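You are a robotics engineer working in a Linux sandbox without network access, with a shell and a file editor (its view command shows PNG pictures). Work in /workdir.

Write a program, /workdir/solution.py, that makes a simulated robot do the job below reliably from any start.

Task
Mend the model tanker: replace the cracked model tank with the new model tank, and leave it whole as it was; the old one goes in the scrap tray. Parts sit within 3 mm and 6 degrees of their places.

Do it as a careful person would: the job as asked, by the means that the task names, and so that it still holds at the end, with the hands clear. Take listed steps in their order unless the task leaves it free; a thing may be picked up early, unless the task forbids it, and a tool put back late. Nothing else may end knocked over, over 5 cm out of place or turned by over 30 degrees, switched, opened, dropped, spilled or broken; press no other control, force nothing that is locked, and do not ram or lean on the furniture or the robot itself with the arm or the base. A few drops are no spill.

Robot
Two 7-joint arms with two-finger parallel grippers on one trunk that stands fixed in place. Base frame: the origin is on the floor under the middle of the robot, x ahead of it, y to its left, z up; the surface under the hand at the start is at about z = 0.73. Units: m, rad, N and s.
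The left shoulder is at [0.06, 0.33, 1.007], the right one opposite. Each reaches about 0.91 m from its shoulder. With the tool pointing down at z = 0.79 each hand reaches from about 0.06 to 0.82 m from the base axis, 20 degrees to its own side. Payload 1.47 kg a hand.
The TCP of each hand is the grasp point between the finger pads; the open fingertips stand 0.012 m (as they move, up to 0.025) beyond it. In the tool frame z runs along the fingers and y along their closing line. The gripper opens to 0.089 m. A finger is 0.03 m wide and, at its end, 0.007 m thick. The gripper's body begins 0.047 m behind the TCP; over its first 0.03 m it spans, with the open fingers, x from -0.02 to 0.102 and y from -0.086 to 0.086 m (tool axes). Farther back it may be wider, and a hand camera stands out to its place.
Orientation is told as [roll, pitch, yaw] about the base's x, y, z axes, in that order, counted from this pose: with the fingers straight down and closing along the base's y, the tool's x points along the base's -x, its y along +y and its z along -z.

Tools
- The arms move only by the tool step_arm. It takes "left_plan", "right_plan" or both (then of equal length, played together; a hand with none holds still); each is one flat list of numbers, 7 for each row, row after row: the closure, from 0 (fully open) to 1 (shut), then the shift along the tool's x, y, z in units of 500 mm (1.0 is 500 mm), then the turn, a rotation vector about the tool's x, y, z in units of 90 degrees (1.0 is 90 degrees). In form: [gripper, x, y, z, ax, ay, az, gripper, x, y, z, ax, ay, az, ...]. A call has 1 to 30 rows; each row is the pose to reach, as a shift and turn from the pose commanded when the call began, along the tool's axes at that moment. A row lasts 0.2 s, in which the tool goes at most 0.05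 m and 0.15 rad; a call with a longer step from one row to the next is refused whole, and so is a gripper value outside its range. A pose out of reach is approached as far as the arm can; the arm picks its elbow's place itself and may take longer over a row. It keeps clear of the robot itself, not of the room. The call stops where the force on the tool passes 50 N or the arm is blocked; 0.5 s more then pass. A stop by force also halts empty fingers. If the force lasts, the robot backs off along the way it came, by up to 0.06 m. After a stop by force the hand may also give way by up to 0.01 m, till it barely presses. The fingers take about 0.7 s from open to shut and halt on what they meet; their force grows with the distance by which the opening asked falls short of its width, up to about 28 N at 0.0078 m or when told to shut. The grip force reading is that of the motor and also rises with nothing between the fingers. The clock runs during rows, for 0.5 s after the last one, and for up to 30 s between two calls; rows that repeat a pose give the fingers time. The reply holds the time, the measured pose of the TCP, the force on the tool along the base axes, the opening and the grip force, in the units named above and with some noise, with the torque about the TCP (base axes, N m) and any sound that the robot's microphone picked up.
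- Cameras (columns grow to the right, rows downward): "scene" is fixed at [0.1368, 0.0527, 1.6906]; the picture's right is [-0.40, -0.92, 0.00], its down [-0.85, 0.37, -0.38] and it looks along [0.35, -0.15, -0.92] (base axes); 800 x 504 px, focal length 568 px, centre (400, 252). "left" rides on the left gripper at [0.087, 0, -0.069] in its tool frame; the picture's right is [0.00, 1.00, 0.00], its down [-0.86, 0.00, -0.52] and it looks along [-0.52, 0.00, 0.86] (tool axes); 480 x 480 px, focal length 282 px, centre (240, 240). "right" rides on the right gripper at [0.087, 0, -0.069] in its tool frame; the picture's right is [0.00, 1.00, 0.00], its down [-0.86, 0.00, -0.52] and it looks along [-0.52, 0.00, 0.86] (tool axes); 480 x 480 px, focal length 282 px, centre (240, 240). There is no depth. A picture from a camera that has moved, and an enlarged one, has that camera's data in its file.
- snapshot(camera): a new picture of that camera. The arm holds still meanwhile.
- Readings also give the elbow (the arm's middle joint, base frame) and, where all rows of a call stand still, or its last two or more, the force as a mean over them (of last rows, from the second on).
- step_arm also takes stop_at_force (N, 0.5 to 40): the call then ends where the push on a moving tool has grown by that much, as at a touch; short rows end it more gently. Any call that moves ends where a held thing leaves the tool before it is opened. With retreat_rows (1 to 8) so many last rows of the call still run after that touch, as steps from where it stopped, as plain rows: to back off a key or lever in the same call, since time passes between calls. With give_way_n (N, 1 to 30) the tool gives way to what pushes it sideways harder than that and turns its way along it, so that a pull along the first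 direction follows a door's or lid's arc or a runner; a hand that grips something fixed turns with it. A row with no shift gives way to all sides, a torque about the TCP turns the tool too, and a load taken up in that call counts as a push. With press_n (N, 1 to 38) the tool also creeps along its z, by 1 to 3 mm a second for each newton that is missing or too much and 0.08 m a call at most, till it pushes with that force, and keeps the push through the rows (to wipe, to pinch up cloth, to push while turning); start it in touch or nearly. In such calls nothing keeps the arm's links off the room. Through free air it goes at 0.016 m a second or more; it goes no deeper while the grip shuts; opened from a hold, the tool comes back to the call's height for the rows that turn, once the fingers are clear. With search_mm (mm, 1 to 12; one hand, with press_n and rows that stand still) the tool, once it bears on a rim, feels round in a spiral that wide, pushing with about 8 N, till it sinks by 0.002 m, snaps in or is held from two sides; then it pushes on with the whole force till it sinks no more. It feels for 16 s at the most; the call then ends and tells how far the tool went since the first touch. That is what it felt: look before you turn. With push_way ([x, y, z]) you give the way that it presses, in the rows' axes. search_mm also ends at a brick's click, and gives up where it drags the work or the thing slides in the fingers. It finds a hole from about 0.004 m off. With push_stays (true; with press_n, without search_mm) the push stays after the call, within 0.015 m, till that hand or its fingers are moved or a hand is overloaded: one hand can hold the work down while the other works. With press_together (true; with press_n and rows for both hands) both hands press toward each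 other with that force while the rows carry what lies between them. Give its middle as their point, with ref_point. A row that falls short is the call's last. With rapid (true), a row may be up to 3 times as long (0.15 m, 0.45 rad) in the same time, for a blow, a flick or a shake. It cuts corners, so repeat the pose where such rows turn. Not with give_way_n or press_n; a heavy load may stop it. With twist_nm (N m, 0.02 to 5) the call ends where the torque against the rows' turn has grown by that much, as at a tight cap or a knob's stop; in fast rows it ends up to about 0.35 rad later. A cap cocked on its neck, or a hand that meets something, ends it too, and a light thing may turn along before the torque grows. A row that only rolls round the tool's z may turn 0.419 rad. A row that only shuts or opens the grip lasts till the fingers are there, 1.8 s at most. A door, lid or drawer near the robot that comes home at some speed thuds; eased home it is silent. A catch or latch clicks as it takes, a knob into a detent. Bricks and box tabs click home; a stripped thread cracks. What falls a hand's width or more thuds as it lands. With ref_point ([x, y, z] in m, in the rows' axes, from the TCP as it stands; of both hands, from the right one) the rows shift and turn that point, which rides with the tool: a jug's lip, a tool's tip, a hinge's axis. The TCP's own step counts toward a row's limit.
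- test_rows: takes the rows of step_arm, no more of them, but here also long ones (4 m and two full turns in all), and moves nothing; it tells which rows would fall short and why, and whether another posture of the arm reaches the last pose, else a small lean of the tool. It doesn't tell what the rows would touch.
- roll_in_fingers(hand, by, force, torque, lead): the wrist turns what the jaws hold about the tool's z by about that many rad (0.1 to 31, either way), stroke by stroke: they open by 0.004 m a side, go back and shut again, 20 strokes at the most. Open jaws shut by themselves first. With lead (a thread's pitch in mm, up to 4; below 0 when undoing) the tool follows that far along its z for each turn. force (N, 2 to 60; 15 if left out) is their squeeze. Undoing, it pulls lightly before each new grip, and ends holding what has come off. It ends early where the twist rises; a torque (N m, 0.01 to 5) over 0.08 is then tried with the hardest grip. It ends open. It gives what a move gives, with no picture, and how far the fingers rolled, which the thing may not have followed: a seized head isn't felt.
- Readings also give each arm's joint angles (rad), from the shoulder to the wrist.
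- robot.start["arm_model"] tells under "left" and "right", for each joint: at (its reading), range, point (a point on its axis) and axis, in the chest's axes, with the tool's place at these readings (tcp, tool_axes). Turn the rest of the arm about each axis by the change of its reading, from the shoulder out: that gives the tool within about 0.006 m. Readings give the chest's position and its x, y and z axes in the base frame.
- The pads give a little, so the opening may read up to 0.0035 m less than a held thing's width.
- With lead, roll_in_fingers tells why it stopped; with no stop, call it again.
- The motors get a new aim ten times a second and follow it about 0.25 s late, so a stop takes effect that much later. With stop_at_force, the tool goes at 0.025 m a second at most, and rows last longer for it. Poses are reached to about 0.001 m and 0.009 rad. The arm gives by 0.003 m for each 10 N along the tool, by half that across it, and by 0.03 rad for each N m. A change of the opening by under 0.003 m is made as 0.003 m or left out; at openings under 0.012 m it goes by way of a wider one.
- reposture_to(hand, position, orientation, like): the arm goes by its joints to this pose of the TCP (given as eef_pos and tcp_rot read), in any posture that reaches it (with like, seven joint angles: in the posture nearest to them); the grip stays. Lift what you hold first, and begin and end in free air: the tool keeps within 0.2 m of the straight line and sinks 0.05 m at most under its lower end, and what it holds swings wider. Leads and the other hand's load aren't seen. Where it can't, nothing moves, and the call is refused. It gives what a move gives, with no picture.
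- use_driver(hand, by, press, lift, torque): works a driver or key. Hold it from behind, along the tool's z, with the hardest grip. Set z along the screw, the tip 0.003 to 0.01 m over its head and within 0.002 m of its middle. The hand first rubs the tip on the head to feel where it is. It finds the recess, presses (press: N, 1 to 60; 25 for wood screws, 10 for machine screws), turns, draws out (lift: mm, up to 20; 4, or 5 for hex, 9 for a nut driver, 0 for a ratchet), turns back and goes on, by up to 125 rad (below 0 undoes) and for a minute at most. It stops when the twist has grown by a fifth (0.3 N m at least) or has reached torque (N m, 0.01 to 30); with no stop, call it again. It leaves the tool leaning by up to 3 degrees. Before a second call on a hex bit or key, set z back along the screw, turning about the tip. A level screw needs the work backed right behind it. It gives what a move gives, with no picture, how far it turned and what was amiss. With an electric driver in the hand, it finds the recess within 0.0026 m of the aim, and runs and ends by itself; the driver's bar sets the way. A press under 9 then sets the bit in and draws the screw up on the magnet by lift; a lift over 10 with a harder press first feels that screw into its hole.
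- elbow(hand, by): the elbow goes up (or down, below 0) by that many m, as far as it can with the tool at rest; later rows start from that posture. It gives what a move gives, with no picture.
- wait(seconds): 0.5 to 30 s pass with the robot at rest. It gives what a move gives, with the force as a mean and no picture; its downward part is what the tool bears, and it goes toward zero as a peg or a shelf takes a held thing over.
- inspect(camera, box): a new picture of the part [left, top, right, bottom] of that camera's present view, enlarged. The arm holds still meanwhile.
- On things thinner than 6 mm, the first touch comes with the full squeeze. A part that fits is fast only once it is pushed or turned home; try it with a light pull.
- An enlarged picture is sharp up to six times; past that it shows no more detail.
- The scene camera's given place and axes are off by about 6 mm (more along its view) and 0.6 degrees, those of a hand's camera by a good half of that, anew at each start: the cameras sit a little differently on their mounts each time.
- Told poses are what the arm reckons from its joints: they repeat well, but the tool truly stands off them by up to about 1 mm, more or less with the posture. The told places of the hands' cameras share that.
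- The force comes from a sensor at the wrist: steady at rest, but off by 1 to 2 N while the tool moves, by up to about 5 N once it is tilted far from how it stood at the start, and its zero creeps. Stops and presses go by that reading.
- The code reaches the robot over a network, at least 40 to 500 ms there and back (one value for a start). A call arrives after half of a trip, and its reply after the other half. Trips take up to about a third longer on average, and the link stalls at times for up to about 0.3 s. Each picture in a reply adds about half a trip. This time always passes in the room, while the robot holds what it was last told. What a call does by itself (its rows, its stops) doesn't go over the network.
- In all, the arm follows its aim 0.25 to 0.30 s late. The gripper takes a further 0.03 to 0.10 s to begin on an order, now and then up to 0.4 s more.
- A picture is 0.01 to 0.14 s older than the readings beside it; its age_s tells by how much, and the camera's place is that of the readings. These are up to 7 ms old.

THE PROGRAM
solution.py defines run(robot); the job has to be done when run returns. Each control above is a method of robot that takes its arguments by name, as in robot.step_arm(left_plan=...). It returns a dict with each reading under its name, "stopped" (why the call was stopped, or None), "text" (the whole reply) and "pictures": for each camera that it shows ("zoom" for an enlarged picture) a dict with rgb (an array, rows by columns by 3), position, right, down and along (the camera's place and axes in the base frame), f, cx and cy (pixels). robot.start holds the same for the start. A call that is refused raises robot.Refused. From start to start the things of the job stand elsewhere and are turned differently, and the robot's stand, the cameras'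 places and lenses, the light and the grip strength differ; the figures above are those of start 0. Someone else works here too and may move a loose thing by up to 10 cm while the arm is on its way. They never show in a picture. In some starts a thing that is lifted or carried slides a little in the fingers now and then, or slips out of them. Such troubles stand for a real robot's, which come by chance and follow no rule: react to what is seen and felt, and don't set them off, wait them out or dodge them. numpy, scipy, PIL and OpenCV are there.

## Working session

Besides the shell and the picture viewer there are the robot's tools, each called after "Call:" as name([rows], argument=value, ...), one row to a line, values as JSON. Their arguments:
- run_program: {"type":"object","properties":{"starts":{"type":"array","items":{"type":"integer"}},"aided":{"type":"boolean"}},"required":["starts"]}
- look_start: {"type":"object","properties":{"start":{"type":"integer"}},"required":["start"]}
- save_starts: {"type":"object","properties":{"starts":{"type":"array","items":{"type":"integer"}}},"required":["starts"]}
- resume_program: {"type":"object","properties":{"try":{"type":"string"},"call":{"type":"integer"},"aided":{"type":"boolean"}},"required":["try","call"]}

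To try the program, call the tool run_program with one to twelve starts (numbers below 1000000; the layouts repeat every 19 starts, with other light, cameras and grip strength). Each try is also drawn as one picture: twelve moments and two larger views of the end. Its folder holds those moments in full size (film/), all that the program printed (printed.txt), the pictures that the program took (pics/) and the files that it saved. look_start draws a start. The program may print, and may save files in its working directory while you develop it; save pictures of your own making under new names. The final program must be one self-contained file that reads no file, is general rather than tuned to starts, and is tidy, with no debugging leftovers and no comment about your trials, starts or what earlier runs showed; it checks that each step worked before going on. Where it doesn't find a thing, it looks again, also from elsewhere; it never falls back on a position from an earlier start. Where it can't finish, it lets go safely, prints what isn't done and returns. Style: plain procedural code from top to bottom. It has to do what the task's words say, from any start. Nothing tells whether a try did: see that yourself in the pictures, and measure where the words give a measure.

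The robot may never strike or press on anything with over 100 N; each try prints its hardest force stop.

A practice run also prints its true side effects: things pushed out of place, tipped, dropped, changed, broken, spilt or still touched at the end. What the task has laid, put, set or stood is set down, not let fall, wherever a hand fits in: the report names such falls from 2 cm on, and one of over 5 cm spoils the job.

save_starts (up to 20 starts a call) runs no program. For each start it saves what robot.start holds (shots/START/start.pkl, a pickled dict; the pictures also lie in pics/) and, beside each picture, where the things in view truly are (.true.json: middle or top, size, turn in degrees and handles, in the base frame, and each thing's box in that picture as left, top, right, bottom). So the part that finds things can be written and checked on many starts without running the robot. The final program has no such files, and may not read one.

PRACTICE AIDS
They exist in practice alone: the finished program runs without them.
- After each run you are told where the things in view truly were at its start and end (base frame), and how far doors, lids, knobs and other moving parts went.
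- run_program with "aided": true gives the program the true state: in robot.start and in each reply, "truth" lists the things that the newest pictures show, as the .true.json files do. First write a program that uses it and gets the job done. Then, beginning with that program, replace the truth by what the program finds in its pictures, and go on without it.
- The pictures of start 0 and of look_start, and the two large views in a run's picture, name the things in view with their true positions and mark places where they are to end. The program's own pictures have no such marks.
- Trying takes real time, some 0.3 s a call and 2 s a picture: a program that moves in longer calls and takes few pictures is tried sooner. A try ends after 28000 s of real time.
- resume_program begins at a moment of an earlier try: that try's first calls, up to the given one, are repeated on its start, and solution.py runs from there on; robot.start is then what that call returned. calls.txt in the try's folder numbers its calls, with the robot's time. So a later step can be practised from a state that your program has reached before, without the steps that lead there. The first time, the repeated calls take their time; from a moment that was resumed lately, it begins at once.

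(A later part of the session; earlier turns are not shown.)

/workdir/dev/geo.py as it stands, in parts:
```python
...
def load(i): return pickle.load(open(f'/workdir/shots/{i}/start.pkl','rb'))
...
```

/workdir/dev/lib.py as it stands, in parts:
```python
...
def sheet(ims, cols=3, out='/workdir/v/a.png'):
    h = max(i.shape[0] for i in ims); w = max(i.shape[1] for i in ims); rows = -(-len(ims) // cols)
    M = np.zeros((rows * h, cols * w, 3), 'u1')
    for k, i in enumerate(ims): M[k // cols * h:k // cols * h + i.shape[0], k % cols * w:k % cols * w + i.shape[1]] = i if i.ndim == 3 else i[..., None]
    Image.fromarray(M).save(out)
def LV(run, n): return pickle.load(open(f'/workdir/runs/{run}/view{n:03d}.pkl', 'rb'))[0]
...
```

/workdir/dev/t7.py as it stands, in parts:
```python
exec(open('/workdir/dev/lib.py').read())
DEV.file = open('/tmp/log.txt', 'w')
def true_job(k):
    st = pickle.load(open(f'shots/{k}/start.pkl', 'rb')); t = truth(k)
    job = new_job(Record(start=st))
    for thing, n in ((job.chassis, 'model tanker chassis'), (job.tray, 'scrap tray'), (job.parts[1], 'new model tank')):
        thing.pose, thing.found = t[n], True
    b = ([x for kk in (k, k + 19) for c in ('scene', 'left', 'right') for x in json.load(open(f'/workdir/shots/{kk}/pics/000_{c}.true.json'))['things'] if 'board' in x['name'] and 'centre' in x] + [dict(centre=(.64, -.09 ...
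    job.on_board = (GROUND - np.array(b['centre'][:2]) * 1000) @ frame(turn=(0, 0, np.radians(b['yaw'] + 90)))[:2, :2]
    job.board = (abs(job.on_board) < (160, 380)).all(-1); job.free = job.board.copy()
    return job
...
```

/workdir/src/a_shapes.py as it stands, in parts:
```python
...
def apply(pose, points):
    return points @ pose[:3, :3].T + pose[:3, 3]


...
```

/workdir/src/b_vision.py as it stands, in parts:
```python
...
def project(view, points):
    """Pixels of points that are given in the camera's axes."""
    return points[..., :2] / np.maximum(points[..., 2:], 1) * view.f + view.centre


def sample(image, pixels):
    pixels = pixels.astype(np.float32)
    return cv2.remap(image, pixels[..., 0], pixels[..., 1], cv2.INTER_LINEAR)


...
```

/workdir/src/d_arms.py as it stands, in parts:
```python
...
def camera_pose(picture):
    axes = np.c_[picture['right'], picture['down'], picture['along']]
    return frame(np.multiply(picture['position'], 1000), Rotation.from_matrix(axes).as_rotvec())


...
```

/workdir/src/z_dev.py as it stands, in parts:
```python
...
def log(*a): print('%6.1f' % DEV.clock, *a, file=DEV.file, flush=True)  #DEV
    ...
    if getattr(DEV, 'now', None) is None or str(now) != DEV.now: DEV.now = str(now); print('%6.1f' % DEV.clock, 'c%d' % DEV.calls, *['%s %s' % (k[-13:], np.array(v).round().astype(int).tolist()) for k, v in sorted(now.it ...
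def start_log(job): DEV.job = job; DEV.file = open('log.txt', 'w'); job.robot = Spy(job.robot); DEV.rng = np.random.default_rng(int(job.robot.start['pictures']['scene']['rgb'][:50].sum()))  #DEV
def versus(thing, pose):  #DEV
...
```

```bash
cd /workdir; dev/sum.sh 021 | cut -c1-600; grep -A42 -m2 "DROP" runs/021_start1/log.txt | tail -48 | cut -c1-200
```

```text
== 021_start1

 10.6 ladder False R.0 R.0 st-0.7 pk 
 51.7 rear strap False R.0 <pop> p4.5:0.2 p9:0.2 R.0 st-0.2 pk 
 79.2 front strap False R.2 p4.5:-5.8 BR p6:-8.0 <pop> p10:0.2 p14:0.3 R.2 !! the front strap slipped out of the fingers {front s0.47} 
 184.6 cracked tank True R.0 R.0 !! the cracked tank slipped out of the fingers {cracked s0.04} !! stopped in row 5 (right hand): the arm was blocked; the commanded pose is now the measured one {cracked s0.04} {cracked s0.00} !! not found: cracked tank {cracked s0.05} !! stopped in row 5 (right hand): the arm was blocked; the commanded pose is now the measured one {cracked s0.05} {cracked s0.09} !! not found: cracked tank {cracked s0.06} {cracked s0.00} !! not found: cracked tank {cracked s0.05} {cracked s0.06} !! not found: cracked tank {scrap s0.48} {front s0.49} {cracked s0.05} {cracked s0.
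== 021_start2

 13.5 ladder False L.0 L.0 !! the ladder slipped out of the fingers 
 88.6 rear strap False R.0 <pop> p4.5:0.2 p9:-0.1 R.0 !! the rear strap slipped out of the fingers {rear s0.08} {rear s0.00} !! not found: rear strap {rear s0.09} {rear s0.00} !! not found: rear strap {rear s0.07} !! stopped in row 23 (right hand): the arm was blocked; the commanded pose is now the measured one {rear s0.08} !! stopped in row 20 (right hand): the arm was blocked (forearm on something outside); the commanded pose is now the measured one !! stopped in row 3 (right hand): the arm was blocked; the commanded pose is now the measured one !! stopped in row 5 (right hand): the arm was 
 167.8    judge front strap 0.57 0.68 at [511.8  69.2 738.8 -92.1   0. ] moved [ 0.86 -0.08 -1.14 -0.01  0.    2.95]
 167.8    judge front strap 0.31 0.57 at [525.2  68.9 739.7 -93.5   0. ] moved [ 1.37 -2.72 -0.18  0.    0.    1.52]
 167.8    judge front strap 0.31 0.49 at [497.9  69.9 740.1 -90.2   0. ] moved [ 0.09  1.93  0.23 -0.    0.   -0.17]
 167.8    merits [0.8  0.79 0.75 0.74 0.73 0.72 0.7  0.7  0.69 0.69]
--
 203.9 DROP cracked tank
 212.4       c112 right [ 573.6 -295.8  889.8] off [ 4.8 10.1 -0.1] F [-0.2, 0.0, 0.2] open 0.0 elb -0.2869  the held thing left the tool
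 212.4 TROUBLE the cracked tank slipped out of the fingers
 215.8       c113 right [ 573.  -295.6  949.2] off [-0.2  0.3 -0.6] F [-0.3, 0.2, -0.2] open 0.0 elb -0.299  
 221.3       c114 right [ 598.5 -235.1 1005.8] off [ 0.6 -0.   0.4] F [-0.3, -0.5, 0.0] open 0.0 elb -0.3091  
 222.4       c115 right [ 600.1 -229.3 1010.6] off [0.1 0.7 0.6] F [-0.3, -0.3, 0.6] open 0.0 elb -0.3038  
 223.8       c116 right [ 600.2 -229.3 1009.7] off [ 0.2  0.7 -0.3] F [-0.6, -0.1, 0.3] open 88.8 elb -0.3032  
 228.7       c117 left [ 598.9  229.5 1010. ] off [-1.1 -0.5  0. ] F [0.0, -0.8, 0.1] open 88.8 elb 0.3099  
 228.7 view 26 c118
 228.7 view 27 c119
 228.7 board 0.67 [580. -66.] 0.0
 228.7    judge chassis 0.61 0.90 at [660.6 -73.5 740.6 -91.    0.1] moved [ 0.04  0.73  0.76 -0.02  0.05  0.47]
 228.7    judge chassis 0.61 0.90 at [660.6 -73.5 740.6 -90.9   0. ] moved [-0.54  0.65  0.78 -0.01  0.04 -0.87]
 228.7    judge chassis 0.28 0.64 at [682.  -70.6 740.2 -79.1   0. ] moved [-2.97  2.6   0.38  0.    0.01  0.86]
 228.7    judge chassis 0.32 0.71 at [651.5 -74.4 740.3 -96.7   0. ] moved [-0.92  7.42  0.48 -0.03 -0.    3.33]
 228.7 locate chassis 0.58 [660.6 -73.5 740.6 -90.9   0. ] ERR [0.9 0.5 2. ] yaw 0.1 tilt 0
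 228.7    judge scrap tray 0.70 0.52 at [ 561.9 -327.   740.7   89.3    0. ] moved [-0.78 -0.95  0.66  0.    0.01 -0.  ]
 228.7    judge scrap tray 0.59 0.53 at [ 561.8 -331.2  740.1   89.6    0. ] moved [10.24 -6.67  0.06  0.    0.   -5.38]
 228.7    judge scrap tray 0.50 0.61 at [ 561.5 -355.   740.3   89.5    0. ] moved [ 3.47 -5.19  0.26  0.01 -0.01  4.45]
 228.7    judge scrap tray 0.16 0.56 at [ 544.4 -353.   739.8   74.8    0. ] moved [ 5.93 -2.94 -0.22  0.    0.   -0.21]
 228.7    judge scrap tray 0.42 0.52 at [ 551.5 -327.4  739.5   87.     0. ] moved [ 7.2  -6.89 -0.52  0.02 -0.    1.97]
 228.7 locate scrap tray 0.50 [ 561.9 -327.   740.7   89.3    0. ] ERR [-0.1  1.   1.7] yaw 0.3 tilt 0
 228.7    judge new tank 0.86 0.99 at [ 651.4  233.8  739.5 -123.8    0. ] moved [-0.38  0.02 -0.53  0.   -0.    0.03]
 228.7 locate new tank 0.85 [ 651.4  233.8  739.5 -123.8    0. ] ERR [-0.6 -1.2  1.2] yaw 0.2 tilt 0
 228.7    judge front strap 0.75 0.70 at [513.1  71.  741.8 -91.2   0. ] moved [-1.51  1.17  1.77  0.01 -0.01  0.03]
 228.7    judge front strap 0.64 0.68 at [513.4  70.  740.4 -91.1   0. ] moved [-0.03 -2.57  0.32  0.01  0.   -1.11]
 228.7    judge front strap 0.25 0.53 at [503.2  71.2 740.  -99.3   0. ] moved [-1.74  2.94 -0.05 -0.   -0.    0.72]
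 228.7    judge front strap 0.25 0.46 at [529.6  69.3 740.5 -99.8   0. ] moved [ 1.08 -2.2   0.42  0.    0.    0.18]
 228.7 locate front strap 0.63 [513.1  71.  741.8 -91.2   0. ] ERR [1.  1.  2.5] yaw -0.2 tilt 0
 228.7    judge rear strap 0.84 0.91 at [537.7 131.  739.9 -91.4   0. ] moved [-0.48  0.07 -0.17  0.   -0.   -0.28]
 228.7 locate rear strap 0.80 [537.7 131.  739.9 -91.4   0. ] ERR [-0.3 -1.   0.6] yaw 0.6 tilt 0
 228.7    judge ladder 0.84 0.87 at [511.1 -72.3 740.6  88.7   0. ] moved [ 0.17  0.24  0.59  0.02 -0.02  0.06]
 228.7 locate ladder 0.78 [511.1 -72.3 740.6  88.7   0. ] ERR [0.1 0.7 1.5] yaw -0.3 tilt 0
 236.8       c120 left [ 330.1  400.2 1056.7] off [ 0.1  0.2 -0.3] F [-0.3, -0.7, -0.2] open 88.8 elb 0.3361  
 239.6       c121 right [ 494.6 -455.4  911.6] off [0.8 0.4 1.6] F [-0.6, -0.4, 0.4] open 88.8 elb -0.346  
 239.6 view 28 c122
 242.1       c123 right [ 653.4 -456.4  910.6] off [-0.4 -0.6  0.6] F [-0.4, -0.3, 0.1] open 88.8 elb -0.3672  
 242.1 view 29 c124
 244.6       c125 right [ 653.3 -305.9  909.5] off [-0.5 -0.1 -0.5] F [-0.6, -0.3, 0.5] open 88.8 elb -0.3051  
 244.6 view 30 c126
 246.2       c127 right [ 493.6 -305.3  910. ] off [-0.2  0.5 -0. ] F [-0.9, 0.2, 0.4] open 88.8 elb -0.336  
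 246.2 view 31 c128
 246.2    judge cracked tank 0.12 0.14 at [ 574.1 -294.9  851.1  110.7    0.3] moved [ 0.76 -0.6   2.41  0.25  0.27 -0.12]
```

```bash
cd /workdir; grep -A28 "view 31 c128" runs/021_start1/log.txt | cut -c1-170; grep -A30 "DROP rear" runs/021_start2/log.txt | grep -E "c[0-9]+ (right|left)|view" | cut -c1-150 | head -8; python - <<'E'
exec(open('dev/lib.py').read())
L=open('runs/021_start2/log.txt').read(); L=L[L.index('DROP rear'):]; ns=[int(x) for x in re.findall(r'view (\d+)',L)][2:6]; print(ns)
sheet([LV('021_start1',n).rgb for n in (28,29,30,31)]+[LV('021_start2',n).rgb for n in ns],4)
E
```

```text
 246.2 view 31 c128
 246.2    judge cracked tank 0.12 0.14 at [ 574.1 -294.9  851.1  110.7    0.3] moved [ 0.76 -0.6   2.41  0.25  0.27 -0.12]
 246.2    judge cracked tank 0.32 0.71 at [ 591.9 -263.9  741.3  130.     0. ] moved [ 1.68 -1.33  1.27  0.01  0.   -0.02]
 246.2    judge cracked tank 0.26 0.63 at [ 601.4 -274.3  739.7  130.4    0. ] moved [ 4.56 -0.4  -0.38  0.   -0.    0.38]
 246.2    judge cracked tank 0.19 0.62 at [ 574.4 -242.6  740.3  130.3    0. ] moved [ 3.61 -0.96  0.29  0.01  0.    0.32]
 246.2    judge cracked tank 0.17 0.47 at [ 548.  -233.   740.2  149.9    0. ] moved [10.9   5.15  0.15 -0.    0.02 -0.15]
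 246.2    merits [0.73 0.7  0.69 0.68 0.68 0.68 0.67 0.65 0.65 0.65]
 246.2    judge cracked tank 0.13 0.54 at [ 630.3 -271.6  703.5  132.6   90. ] moved [ 0.04  0.33  0.37 -1.13 -0.04 -2.63]
 246.2    judge cracked tank 0.25 0.50 at [ 628.4 -286.5  718.1   89.9   92.7] moved [-0.5   1.35  2.25 -2.29  2.89 -3.53]
 246.2    judge cracked tank 0.16 0.57 at [ 632.8 -315.4  713.5  127.8   93.5] moved [-0.6  -0.38  0.35 -0.69 -2.82  1.07]
 246.2    judge cracked tank 0.14 0.54 at [ 622.  -272.2  718.4 -170.3   91.7] moved [ 0.03  0.16  0.53 -0.12 -1.06  1.82]
 246.2    judge cracked tank 0.22 0.54 at [ 603.  -328.9  725.9   95.    84.4] moved [-0.8  -1.12 -3.37  1.05 -5.47  1.69]
 246.2    judge cracked tank 0.18 0.50 at [ 620.6 -275.4  715.4   76.4   95.3] moved [-0.62 -0.08  1.31 -1.14  4.72 -3.16]
 246.2 locate cracked tank 0.04 [ 574.1 -294.9  851.1  110.7    0.3] ERR [-11.  -26.8  88.8] yaw -19.3 tilt 0
 246.2    merits [0.42 0.41 0.4  0.39 0.39 0.39 0.38 0.38 0.38 0.38]
 258.0       c129 right [ 512.9 -471.3  910.6] off [ 1.5 21.1  0.6] F [-0.6, -0.4, 0.3] open 88.8 elb -0.3459  stopped in row 5 (right hand): the arm was blocked
 258.0 TROUBLE stopped in row 5 (right hand): the arm was blocked; the commanded pose is now the measured one
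 260.3       c130 right [ 560.6 -231.4 1080.4] off [ 0.6 -1.4  0.4] F [-0.6, -0.4, 0.3] open 88.8 elb -0.3218  
 265.2       c131 left [ 559.5  228.  1080.1] off [-0.5 -2.   0.1] F [-0.2, -0.4, -0.2] open 88.8 elb 0.321  
 265.2 view 32 c132
 265.2 view 33 c133
 265.2 board 0.70 [576. -66.] -1.0
 265.2    judge chassis 0.75 0.90 at [660.3 -73.5 740.4 -91.3   0.1] moved [ 0.03 -0.38  0.38  0.02  0.09 -0.42]
 265.2 locate chassis 0.71 [660.3 -73.5 740.4 -91.3   0.1] ERR [0.6 0.4 1.9] yaw -0.3 tilt 0
 265.2    judge scrap tray 0.72 0.58 at [ 561.1 -326.5  740.3   89.4    0. ] moved [ 0.5   0.74  0.19 -0.    0.    0.1 ]
 265.2    judge scrap tray 0.57 0.65 at [ 560.6 -350.6  740.7   89.     0. ] moved [-7.84 -9.36  0.52  0.01 -0.    4.04]
 265.2    judge scrap tray 0.73 0.59 at [ 561.1 -326.4  740.4   89.7    0. ] moved [-0.51 -1.03  0.24 -0.    0.01 -5.32]
 265.2    judge scrap tray 0.23 0.62 at [ 548.5 -359.4  740.1   74.9    0. ] moved [-4.05 -5.79  0.01  0.   -0.01 -0.13]
 265.2    judge scrap tray 0.59 0.64 at [ 560.8 -351.3  740.2   89.4    0. ] moved [ 2.67 -0.78  0.04 -0.   -0.   -0.59]
 127.8       c52 right [562.9  25.2 904.3] off [  99.1 -165.    55.5] F [-0.3, -0.1, -0.2] open 0.0 elb -0.238  the held thing left the tool
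 133.6       c53 right [ 594.9 -193.9  994.6] off [ 0.2 -0.4 -0.3] F [-0.4, -0.2, -0.3] open 0.0 elb -0.332  
 135.4       c54 right [ 600.3 -230.1 1009.3] off [ 0.3 -0.1 -0.7] F [-0.6, -0.2, -0.1] open 0.0 elb -0.3571  
 137.2       c55 right [ 600.2 -230.4 1009.2] off [ 0.2 -0.4 -0.8] F [-0.7, -0.2, -0.1] open 88.8 elb -0.3571  
 141.7       c56 left [ 600.2  230.  1010.2] off [0.2 0.  0.2] F [1.0, -0.2, 0.3] open 88.8 elb 0.34  
 141.7 view 14 c57
 141.7 view 15 c58
 151.3       c59 right [ 500.2 -310.1 1059.2] off [ 0.2 -0.1 -0.8] F [-0.1, 0.0, -0.3] open 88.8 elb -0.304  
[16, 17, 18, 19]
```

View /workdir/v/a.png

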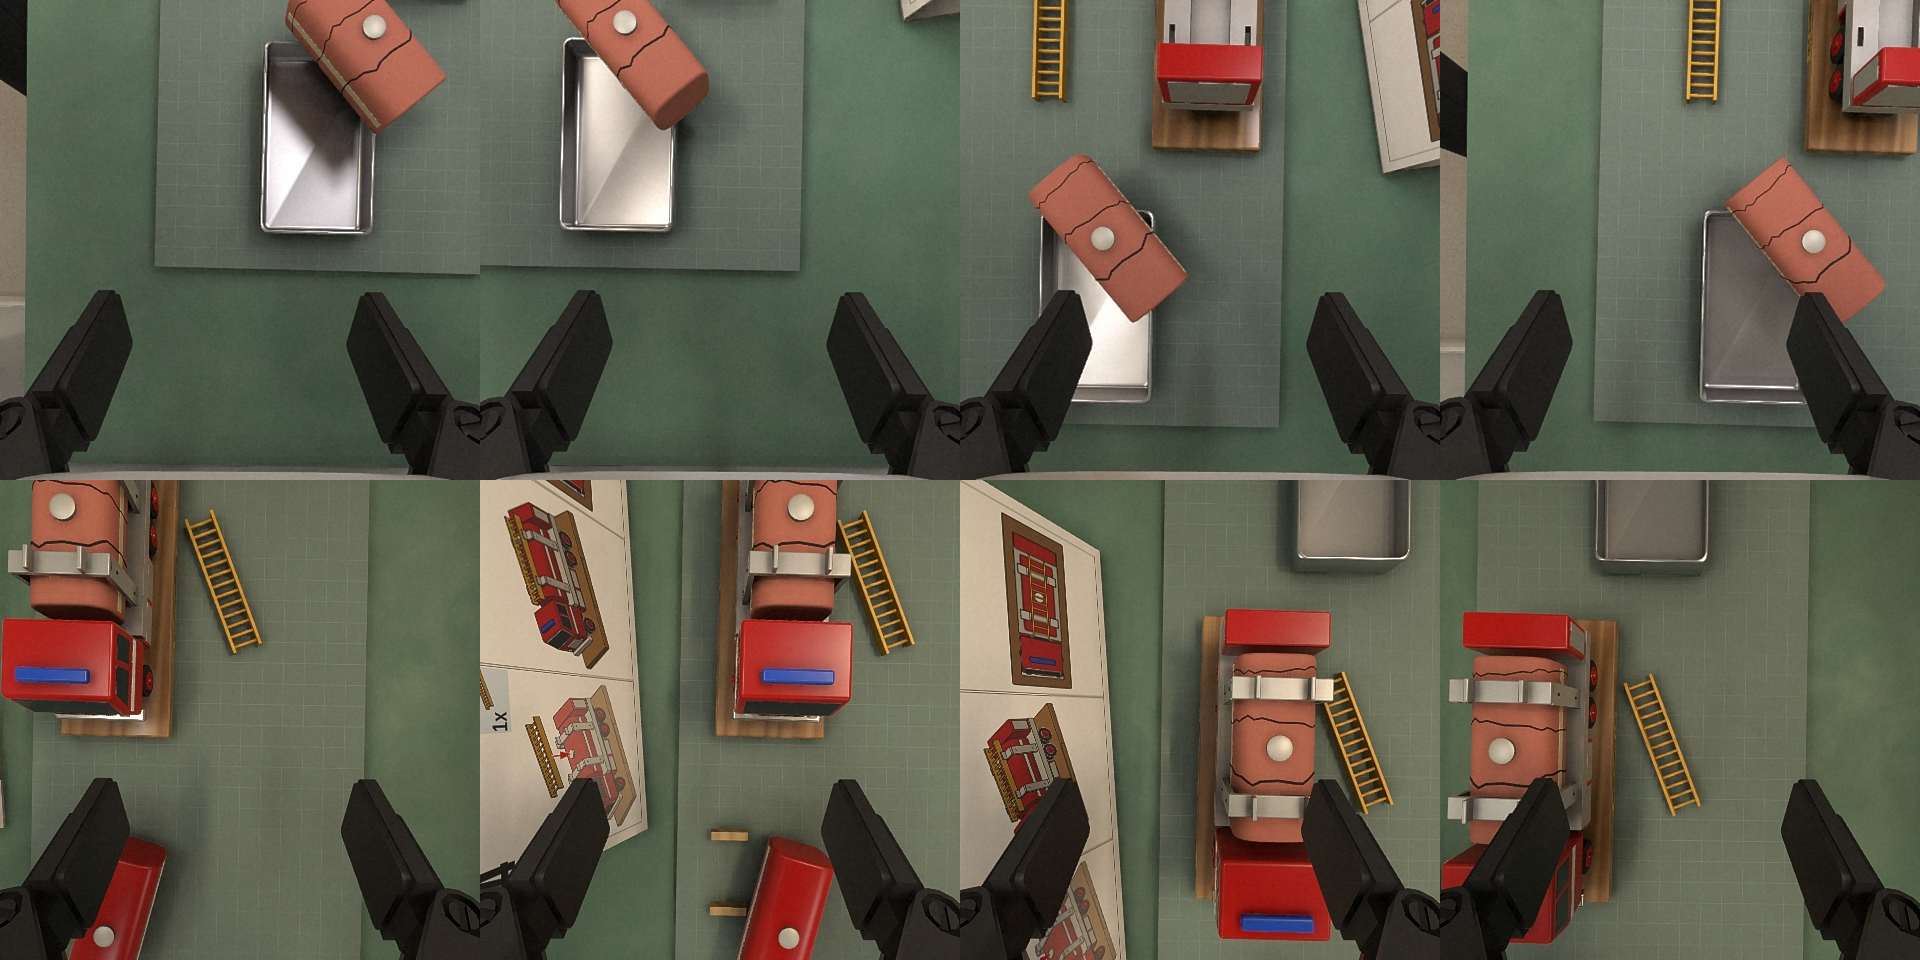

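```bash
cd /workdir; grep -B1 "blocked" runs/021_start2/log.txt | grep -v TROUBLE | cut -c1-190; grep -B2 "blocked" runs/021_start1/log.txt | grep " c[0-9]" | cut -c1-150 | tail -8
```

```text
 300.1       c110 left [ 328.9  400.  1057.1] off [-1.1  0.   0.1] F [0.1, -0.1, 0.3] open 88.8 elb 0.2772  
 305.6       c111 right [ 666.  -279.7  925.1] off [-14.   -0.5  15.8] F [-0.4, -0.1, -0.5] open 88.8 elb -0.4131  stopped in row 23 (right hand): the arm was blocked
--
 345.3       c125 left [ 329.6  400.6 1056.3] off [-0.4  0.6 -0.7] F [-0.1, -0.2, 0.0] open 88.8 elb 0.289  
 350.1       c126 right [ 638.5 -231.6  944.3] off [-41.5 -23.3  35.1] F [-0.6, 0.4, -0.6] open 88.8 elb -0.4228  stopped in row 20 (right hand): the arm was blocked (forearm on something ou
 352.4       c127 right [ 627.2 -227.3  962.7] off [  67.2    2.7 -117.3] F [-0.2, 0.1, -0.7] open 88.8 elb -0.4151  stopped in row 3 (right hand): the arm was blocked
 355.1       c128 right [ 542.8 -227.6 1013.4] off [ 42.8   2.4 -26.6] F [-0.5, 0.6, -0.5] open 88.8 elb -0.4061  stopped in row 5 (right hand): the arm was blocked (forearm on something out
 357.4       c129 right [ 576.  -230.5 1014.3] off [-24.   -0.5   4.3] F [-0.2, 0.2, -0.8] open 88.8 elb -0.408  stopped in row 2 (right hand): the arm was blocked
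 258.0       c129 right [ 512.9 -471.3  910.6] off [ 1.5 21.1  0.6] F [-0.6, -0.4, 0.3] open 88.8 elb -0.3459  stopped in row 5 (right hand): the arm 
 339.1       c164 right [ 515.1 -472.8  910.6] off [-2.4 23.   0.4] F [-0.7, -0.3, 0.0] open 88.8 elb -0.327  stopped in row 5 (right hand): the arm w
 586.6       c275 right [ 494.2 -456.   911.2] off [ 0.4 -0.2  0.4] F [-1.0, -0.1, 0.2] open 88.8 elb -0.4758  
 586.6 view 100 c276
 588.6       c277 right [ 514.8 -456.9  910.6] off [-139.    -1.1   -0.2] F [-0.5, -0.2, -0.1] open 88.8 elb -0.4739  stopped in row 3 (right hand): t
 603.8       c283 right [ 493.4 -454.9  909.8] off [-0.4  0.9 -0.8] F [-0.8, 0.0, 0.5] open 88.8 elb -0.46  
 603.8 view 103 c284
 605.2       c285 right [ 537.2 -457.   910.7] off [-116.6   -1.2    0.1] F [-0.2, 0.2, 0.4] open 88.8 elb -0.4891  stopped in row 3 (right hand): the
```

```bash
cd /workdir; grep -E " c[0-9]+ right" runs/021_start2/log.txt | sed -E 's/ off .*elb/ elb/' | awk '{$1=""; print}' | cut -c1-60 | tr '\n' ';' | cut -c1-2600; echo; for d in runs/01[78]_* runs/020*; do echo -n "$(basename $d) "; grep -E " c[0-9]+ right" $d/log.txt | grep -oE "elb -?[0-9.]+" | awk 'BEGIN{m=0}{if($2<m)m=$2}END{printf "%s ", m}'; grep -E " c[0-9]+ left" $d/log.txt | grep -oE "elb -?[0-9.]+" | awk 'BEGIN{m=0}{if($2>m)m=$2}END{printf "%s | ", m}'; done
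```

```text
 c6 right [ 520. -220.1 1080.6] elb -0.3189; c7 right [ 560.1 -230. 1080.3] elb -0.3289; c13 right [ 500.2 -310. 1059.8] elb -0.327; c28 right [ 500.3 -230.3 1039.9] elb -0.342; c31 right [ 500.1 -310.3 1060.1] elb -0.3249; c41 right [592. -25. 893.8] elb -0.2541; c43 right [591.7 -21.9 876.9] elb -0.251; c44 right [591.4 -21.9 831.8] elb -0.2459; c45 right [591.9 -21.9 832.6] elb -0.2459; c46 right [591. -22. 837.4] elb -0.247 ['heard: pop']; c47 right [590.8 -22.1 841.4] elb -0.2471; c48 right [590.8 -22.1 841. ] elb -0.2471; c49 right [590.9 -21.6 892.1] elb -0.2511; c52 right [562.9 25.2 904.3] elb -0.238 the held thing left; c53 right [ 594.9 -193.9 994.6] elb -0.332; c54 right [ 600.3 -230.1 1009.3] elb -0.3571; c55 right [ 600.2 -230.4 1009.2] elb -0.3571; c59 right [ 500.2 -310.1 1059.2] elb -0.304; c77 right [ 560.4 -230.5 1079.9] elb -0.339; c80 right [ 499.8 -309.9 1059.6] elb -0.3039; c98 right [ 500. -230.2 1039.8] elb -0.3273; c101 right [ 500. -309.7 1059.8] elb -0.304; c111 right [ 666. -279.7 925.1] elb -0.4131 stopped in row ; c112 right [ 600.4 -231.6 1009.2] elb -0.384; c116 right [ 499.6 -310.3 1060. ] elb -0.264; c126 right [ 638.5 -231.6 944.3] elb -0.4228 stopped in row; c127 right [ 627.2 -227.3 962.7] elb -0.4151 stopped in row; c128 right [ 542.8 -227.6 1013.4] elb -0.4061 stopped in ro; c129 right [ 576. -230.5 1014.3] elb -0.408 stopped in row ; c130 right [ 559.2 -229.6 1079.7] elb -0.3941; c134 right [ 500.3 -310.1 1060.1] elb -0.1199; c144 right [ 680.2 -210.9 909.2] elb -0.224; c146 right [ 760.3 -222.5 909.2] elb -0.2909; c148 right [753.5 -91. 909.3] elb -0.2411; c150 right [680.1 -61.1 909. ] elb -0.1779; c152 right [ 499.7 -229. 1040. ] elb -0.2472; c156 right [ 500. -309.2 1060.1] elb -0.11; c166 right [ 679.5 -236.9 909.2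] elb -0.226; c168 right [ 758.7 -245.9 910. ] elb -0.298; c170 right [ 755.7 -113.3 908.4] elb -0.243; c172 right [679.8 -86.9 909.9] elb -0.177; c174 right [ 600.5 -229.8 1009.7] elb -0.2238; c178 right [ 499.7 -310.9 1059.6] elb -0.1092; c188 right [ 679.7 -245.6 909. ] elb -0.2289; c190 right [ 758.3 -254.6 909.3] elb -0.3029; c192 right [ 757. -120.8 909. ] elb -0.2489; c194 right [679.5 -95.3 909. ] elb -0.1787; c196 right [ 499.9 -309.9 1058.8] elb -0.12;

017_start0 -0.3281 0.361 | 017_start1 -0.4199 0.395 | 017_start2 -0.3309 0.4181 | 017_start3 -0.331 0.49 | 017_start4 -0.369 0.547 | 017_start5 -0.467 0.364 | 017_start6 -0.3299 0.3321 | 017_start7 -0.3391 0.329 | 018_start10 -0.3479 0.453 | 018_start11 -0.351 0.344 | 018_start14 -0.3398 0.4021 | 018_start15 -0.3291 0.3511 | 018_start16 -0.3419 0.368 | 018_start17 -0.363 0.472 | 018_start18 -0.3551 0.3569 | 018_start19 -0.3361 0.5122 | 018_start6 -0.377 0.38 | 018_start7 -0.3549 0.3951 | 018_start8 -0.34 0.329 | 018_start9 -0.3432 0.3919 | 020_start16 -0.5569 0.5529 | 020_start6 -0.3379 0.3282 | 
```

```bash
cd /workdir; python - <<'E'
exec(open('dev/t7.py').read())
ims=[]
G=np.stack(np.meshgrid(np.arange(-100,1200,4.),np.arange(-900,900,4.),indexing='ij'),-1)
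for k in range(19):
    st=pickle.load(open(f'shots/{k}/start.pkl','rb')); p=st['pictures']['scene']
    v=Record(f=p['f'],centre=np.array([p['cx'],p['cy']]))
    im=sample(p['rgb'].astype('f4'),project(v,apply(inv(camera_pose(p)),np.dstack([G,np.full(G.shape[:2],730.)])))).astype('u1')
    for y in (-700,-600,-500,-400): im[::3,int((y+900)/4)]=(255,255,0) if y==-500 else (255,0,0)
    im=np.ascontiguousarray(im[::-1,::-1][:,150:]); cv2.putText(im,str(k),(5,320),0,.7,(255,0,255),2); ims.append(im)
sheet(ims,7)
E
```

```text
(no output)
```

View /workdir/v/a.png

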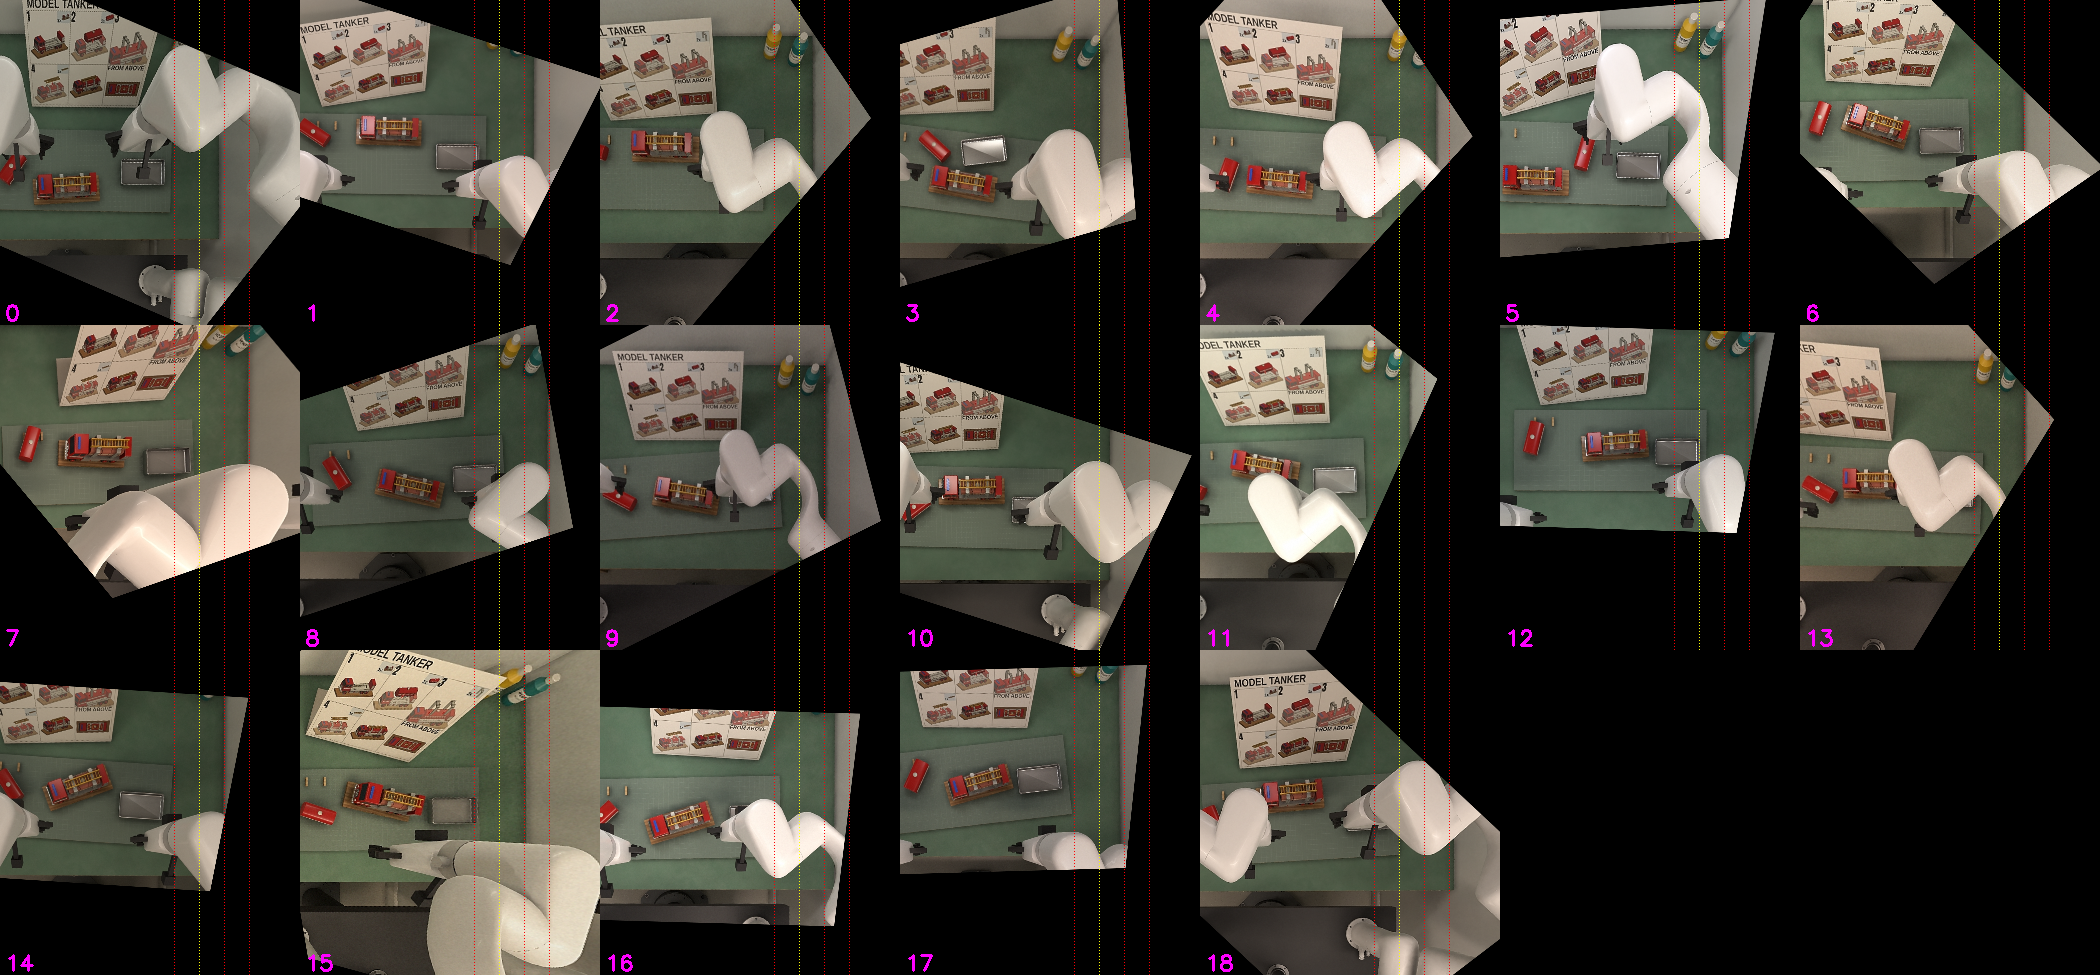

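```bash
cd /workdir; ls; wc -l src/*; cat dev/build.py dev/ed.py dev/sum.sh dev/o_drop.py dev/o_hold.py
```

```text
dev
pics
runs
shots
solution.py
src
src_bak1
start0
v
  207 src/a_shapes.py
  113 src/b_vision.py
  200 src/c_find.py
  192 src/d_arms.py
  244 src/e_things.py
  143 src/f_plan.py
  357 src/g_hands.py
   67 src/h_run.py
   48 src/z_dev.py
 1571 total
import glob, sys
src = ''.join(open(f).read() for f in sorted(glob.glob('/workdir/src/[a-z]_*.py')))
if 'final' in sys.argv:
    src = '\n'.join(l for l in src.split('\n') if not l.endswith('#DEV')).rstrip() + '\n'
for f in sys.argv[1:]:
    if f.endswith('.py'): src += '\n' + open(f).read()
open('/workdir/solution.py', 'w').write(src); compile(src, 's', 'exec'); print(src.count('\n'), 'lines')
def rep(f, *pairs):
    f = '/workdir/src/' + f; s = open(f).read()
    for a, b in zip(pairs[::2], pairs[1::2]):
        assert s.count(a) == 1, (a, s.count(a))
        s = s.replace(a, b)
    open(f, 'w').write(s)
#!/bin/bash
# summary of runs: dev/sum.sh 017
for d in /workdir/runs/$1*; do echo "== $(basename $d)"; python - $d <<'P'
import sys, re
out = []
for l in open(sys.argv[1] + '/log.txt'):
    w = l.split(); t = w[0]; r = ' '.join(w[1:])
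    if r.startswith('===='): out.append('\n %s %s' % (t, r[5:]))
    elif r.startswith('plan') and '|' not in out[-1][-1:]: out.append(re.search(' (left|right) ', r).group(1)[0].upper() + re.search(r'tilt (\S+)', r).group(1)[1:3] + ('' if ' c 0 ' in r else re.search(r'w \d+ c \d+', r).group(0).replace(' ', '')))
    elif r.startswith('TROUBLE'): out.append('!! ' + r[8:160])
    elif r.startswith('pull'): out.append('p%s:%s' % (w[2], re.search(r'(\S+)\]', r).group(1)))
    elif r.startswith('brace'): out.append('BR')
    elif r.startswith('END'): out.append(r)
    elif r.startswith('press'): out.append('P' + re.search(r'F \[.* (\S+)\]', r).group(1))
    elif r.startswith('down'): out.append('d' + w[2])
    elif r.startswith('stand'): out.append('st' + w[-1])
    elif r.startswith('placed'): out.append('OK' + ''.join(' %.1f' % float(x) for x in re.search(r'\[(.*)\]', r).group(1).split()[:3]))
    elif r.startswith('parked'): out.append('pk')
    elif r.startswith('hold'):
        v = [float(x) for x in r.split('[')[2].strip(']').split()]
        if max(map(abs, v[:3])) > 2 or max(map(abs, v[3:])) > 2.5: out.append('HOLD%s' % [round(x, 1) for x in v])
    elif r.startswith('locate') and 'ERR' in r:
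        v = [float(x) for x in re.search(r'ERR \[(.*?)\]', r).group(1).split()]; s = float(re.search(r' (-?\d\.\d\d) ', r).group(1))
        if s < .5: out.append('{%s s%.2f}' % (w[2], s))
    elif 'heard' in r and r.startswith('c'): out.append('<%s>' % re.search(r"heard: (.*?)'", r).group(1))
print(*out)
P
done
DROPS, DROP_P = 4, dict(strap=.55, ladder=.55, tank=.55)
FORCE_HOLD = True
```

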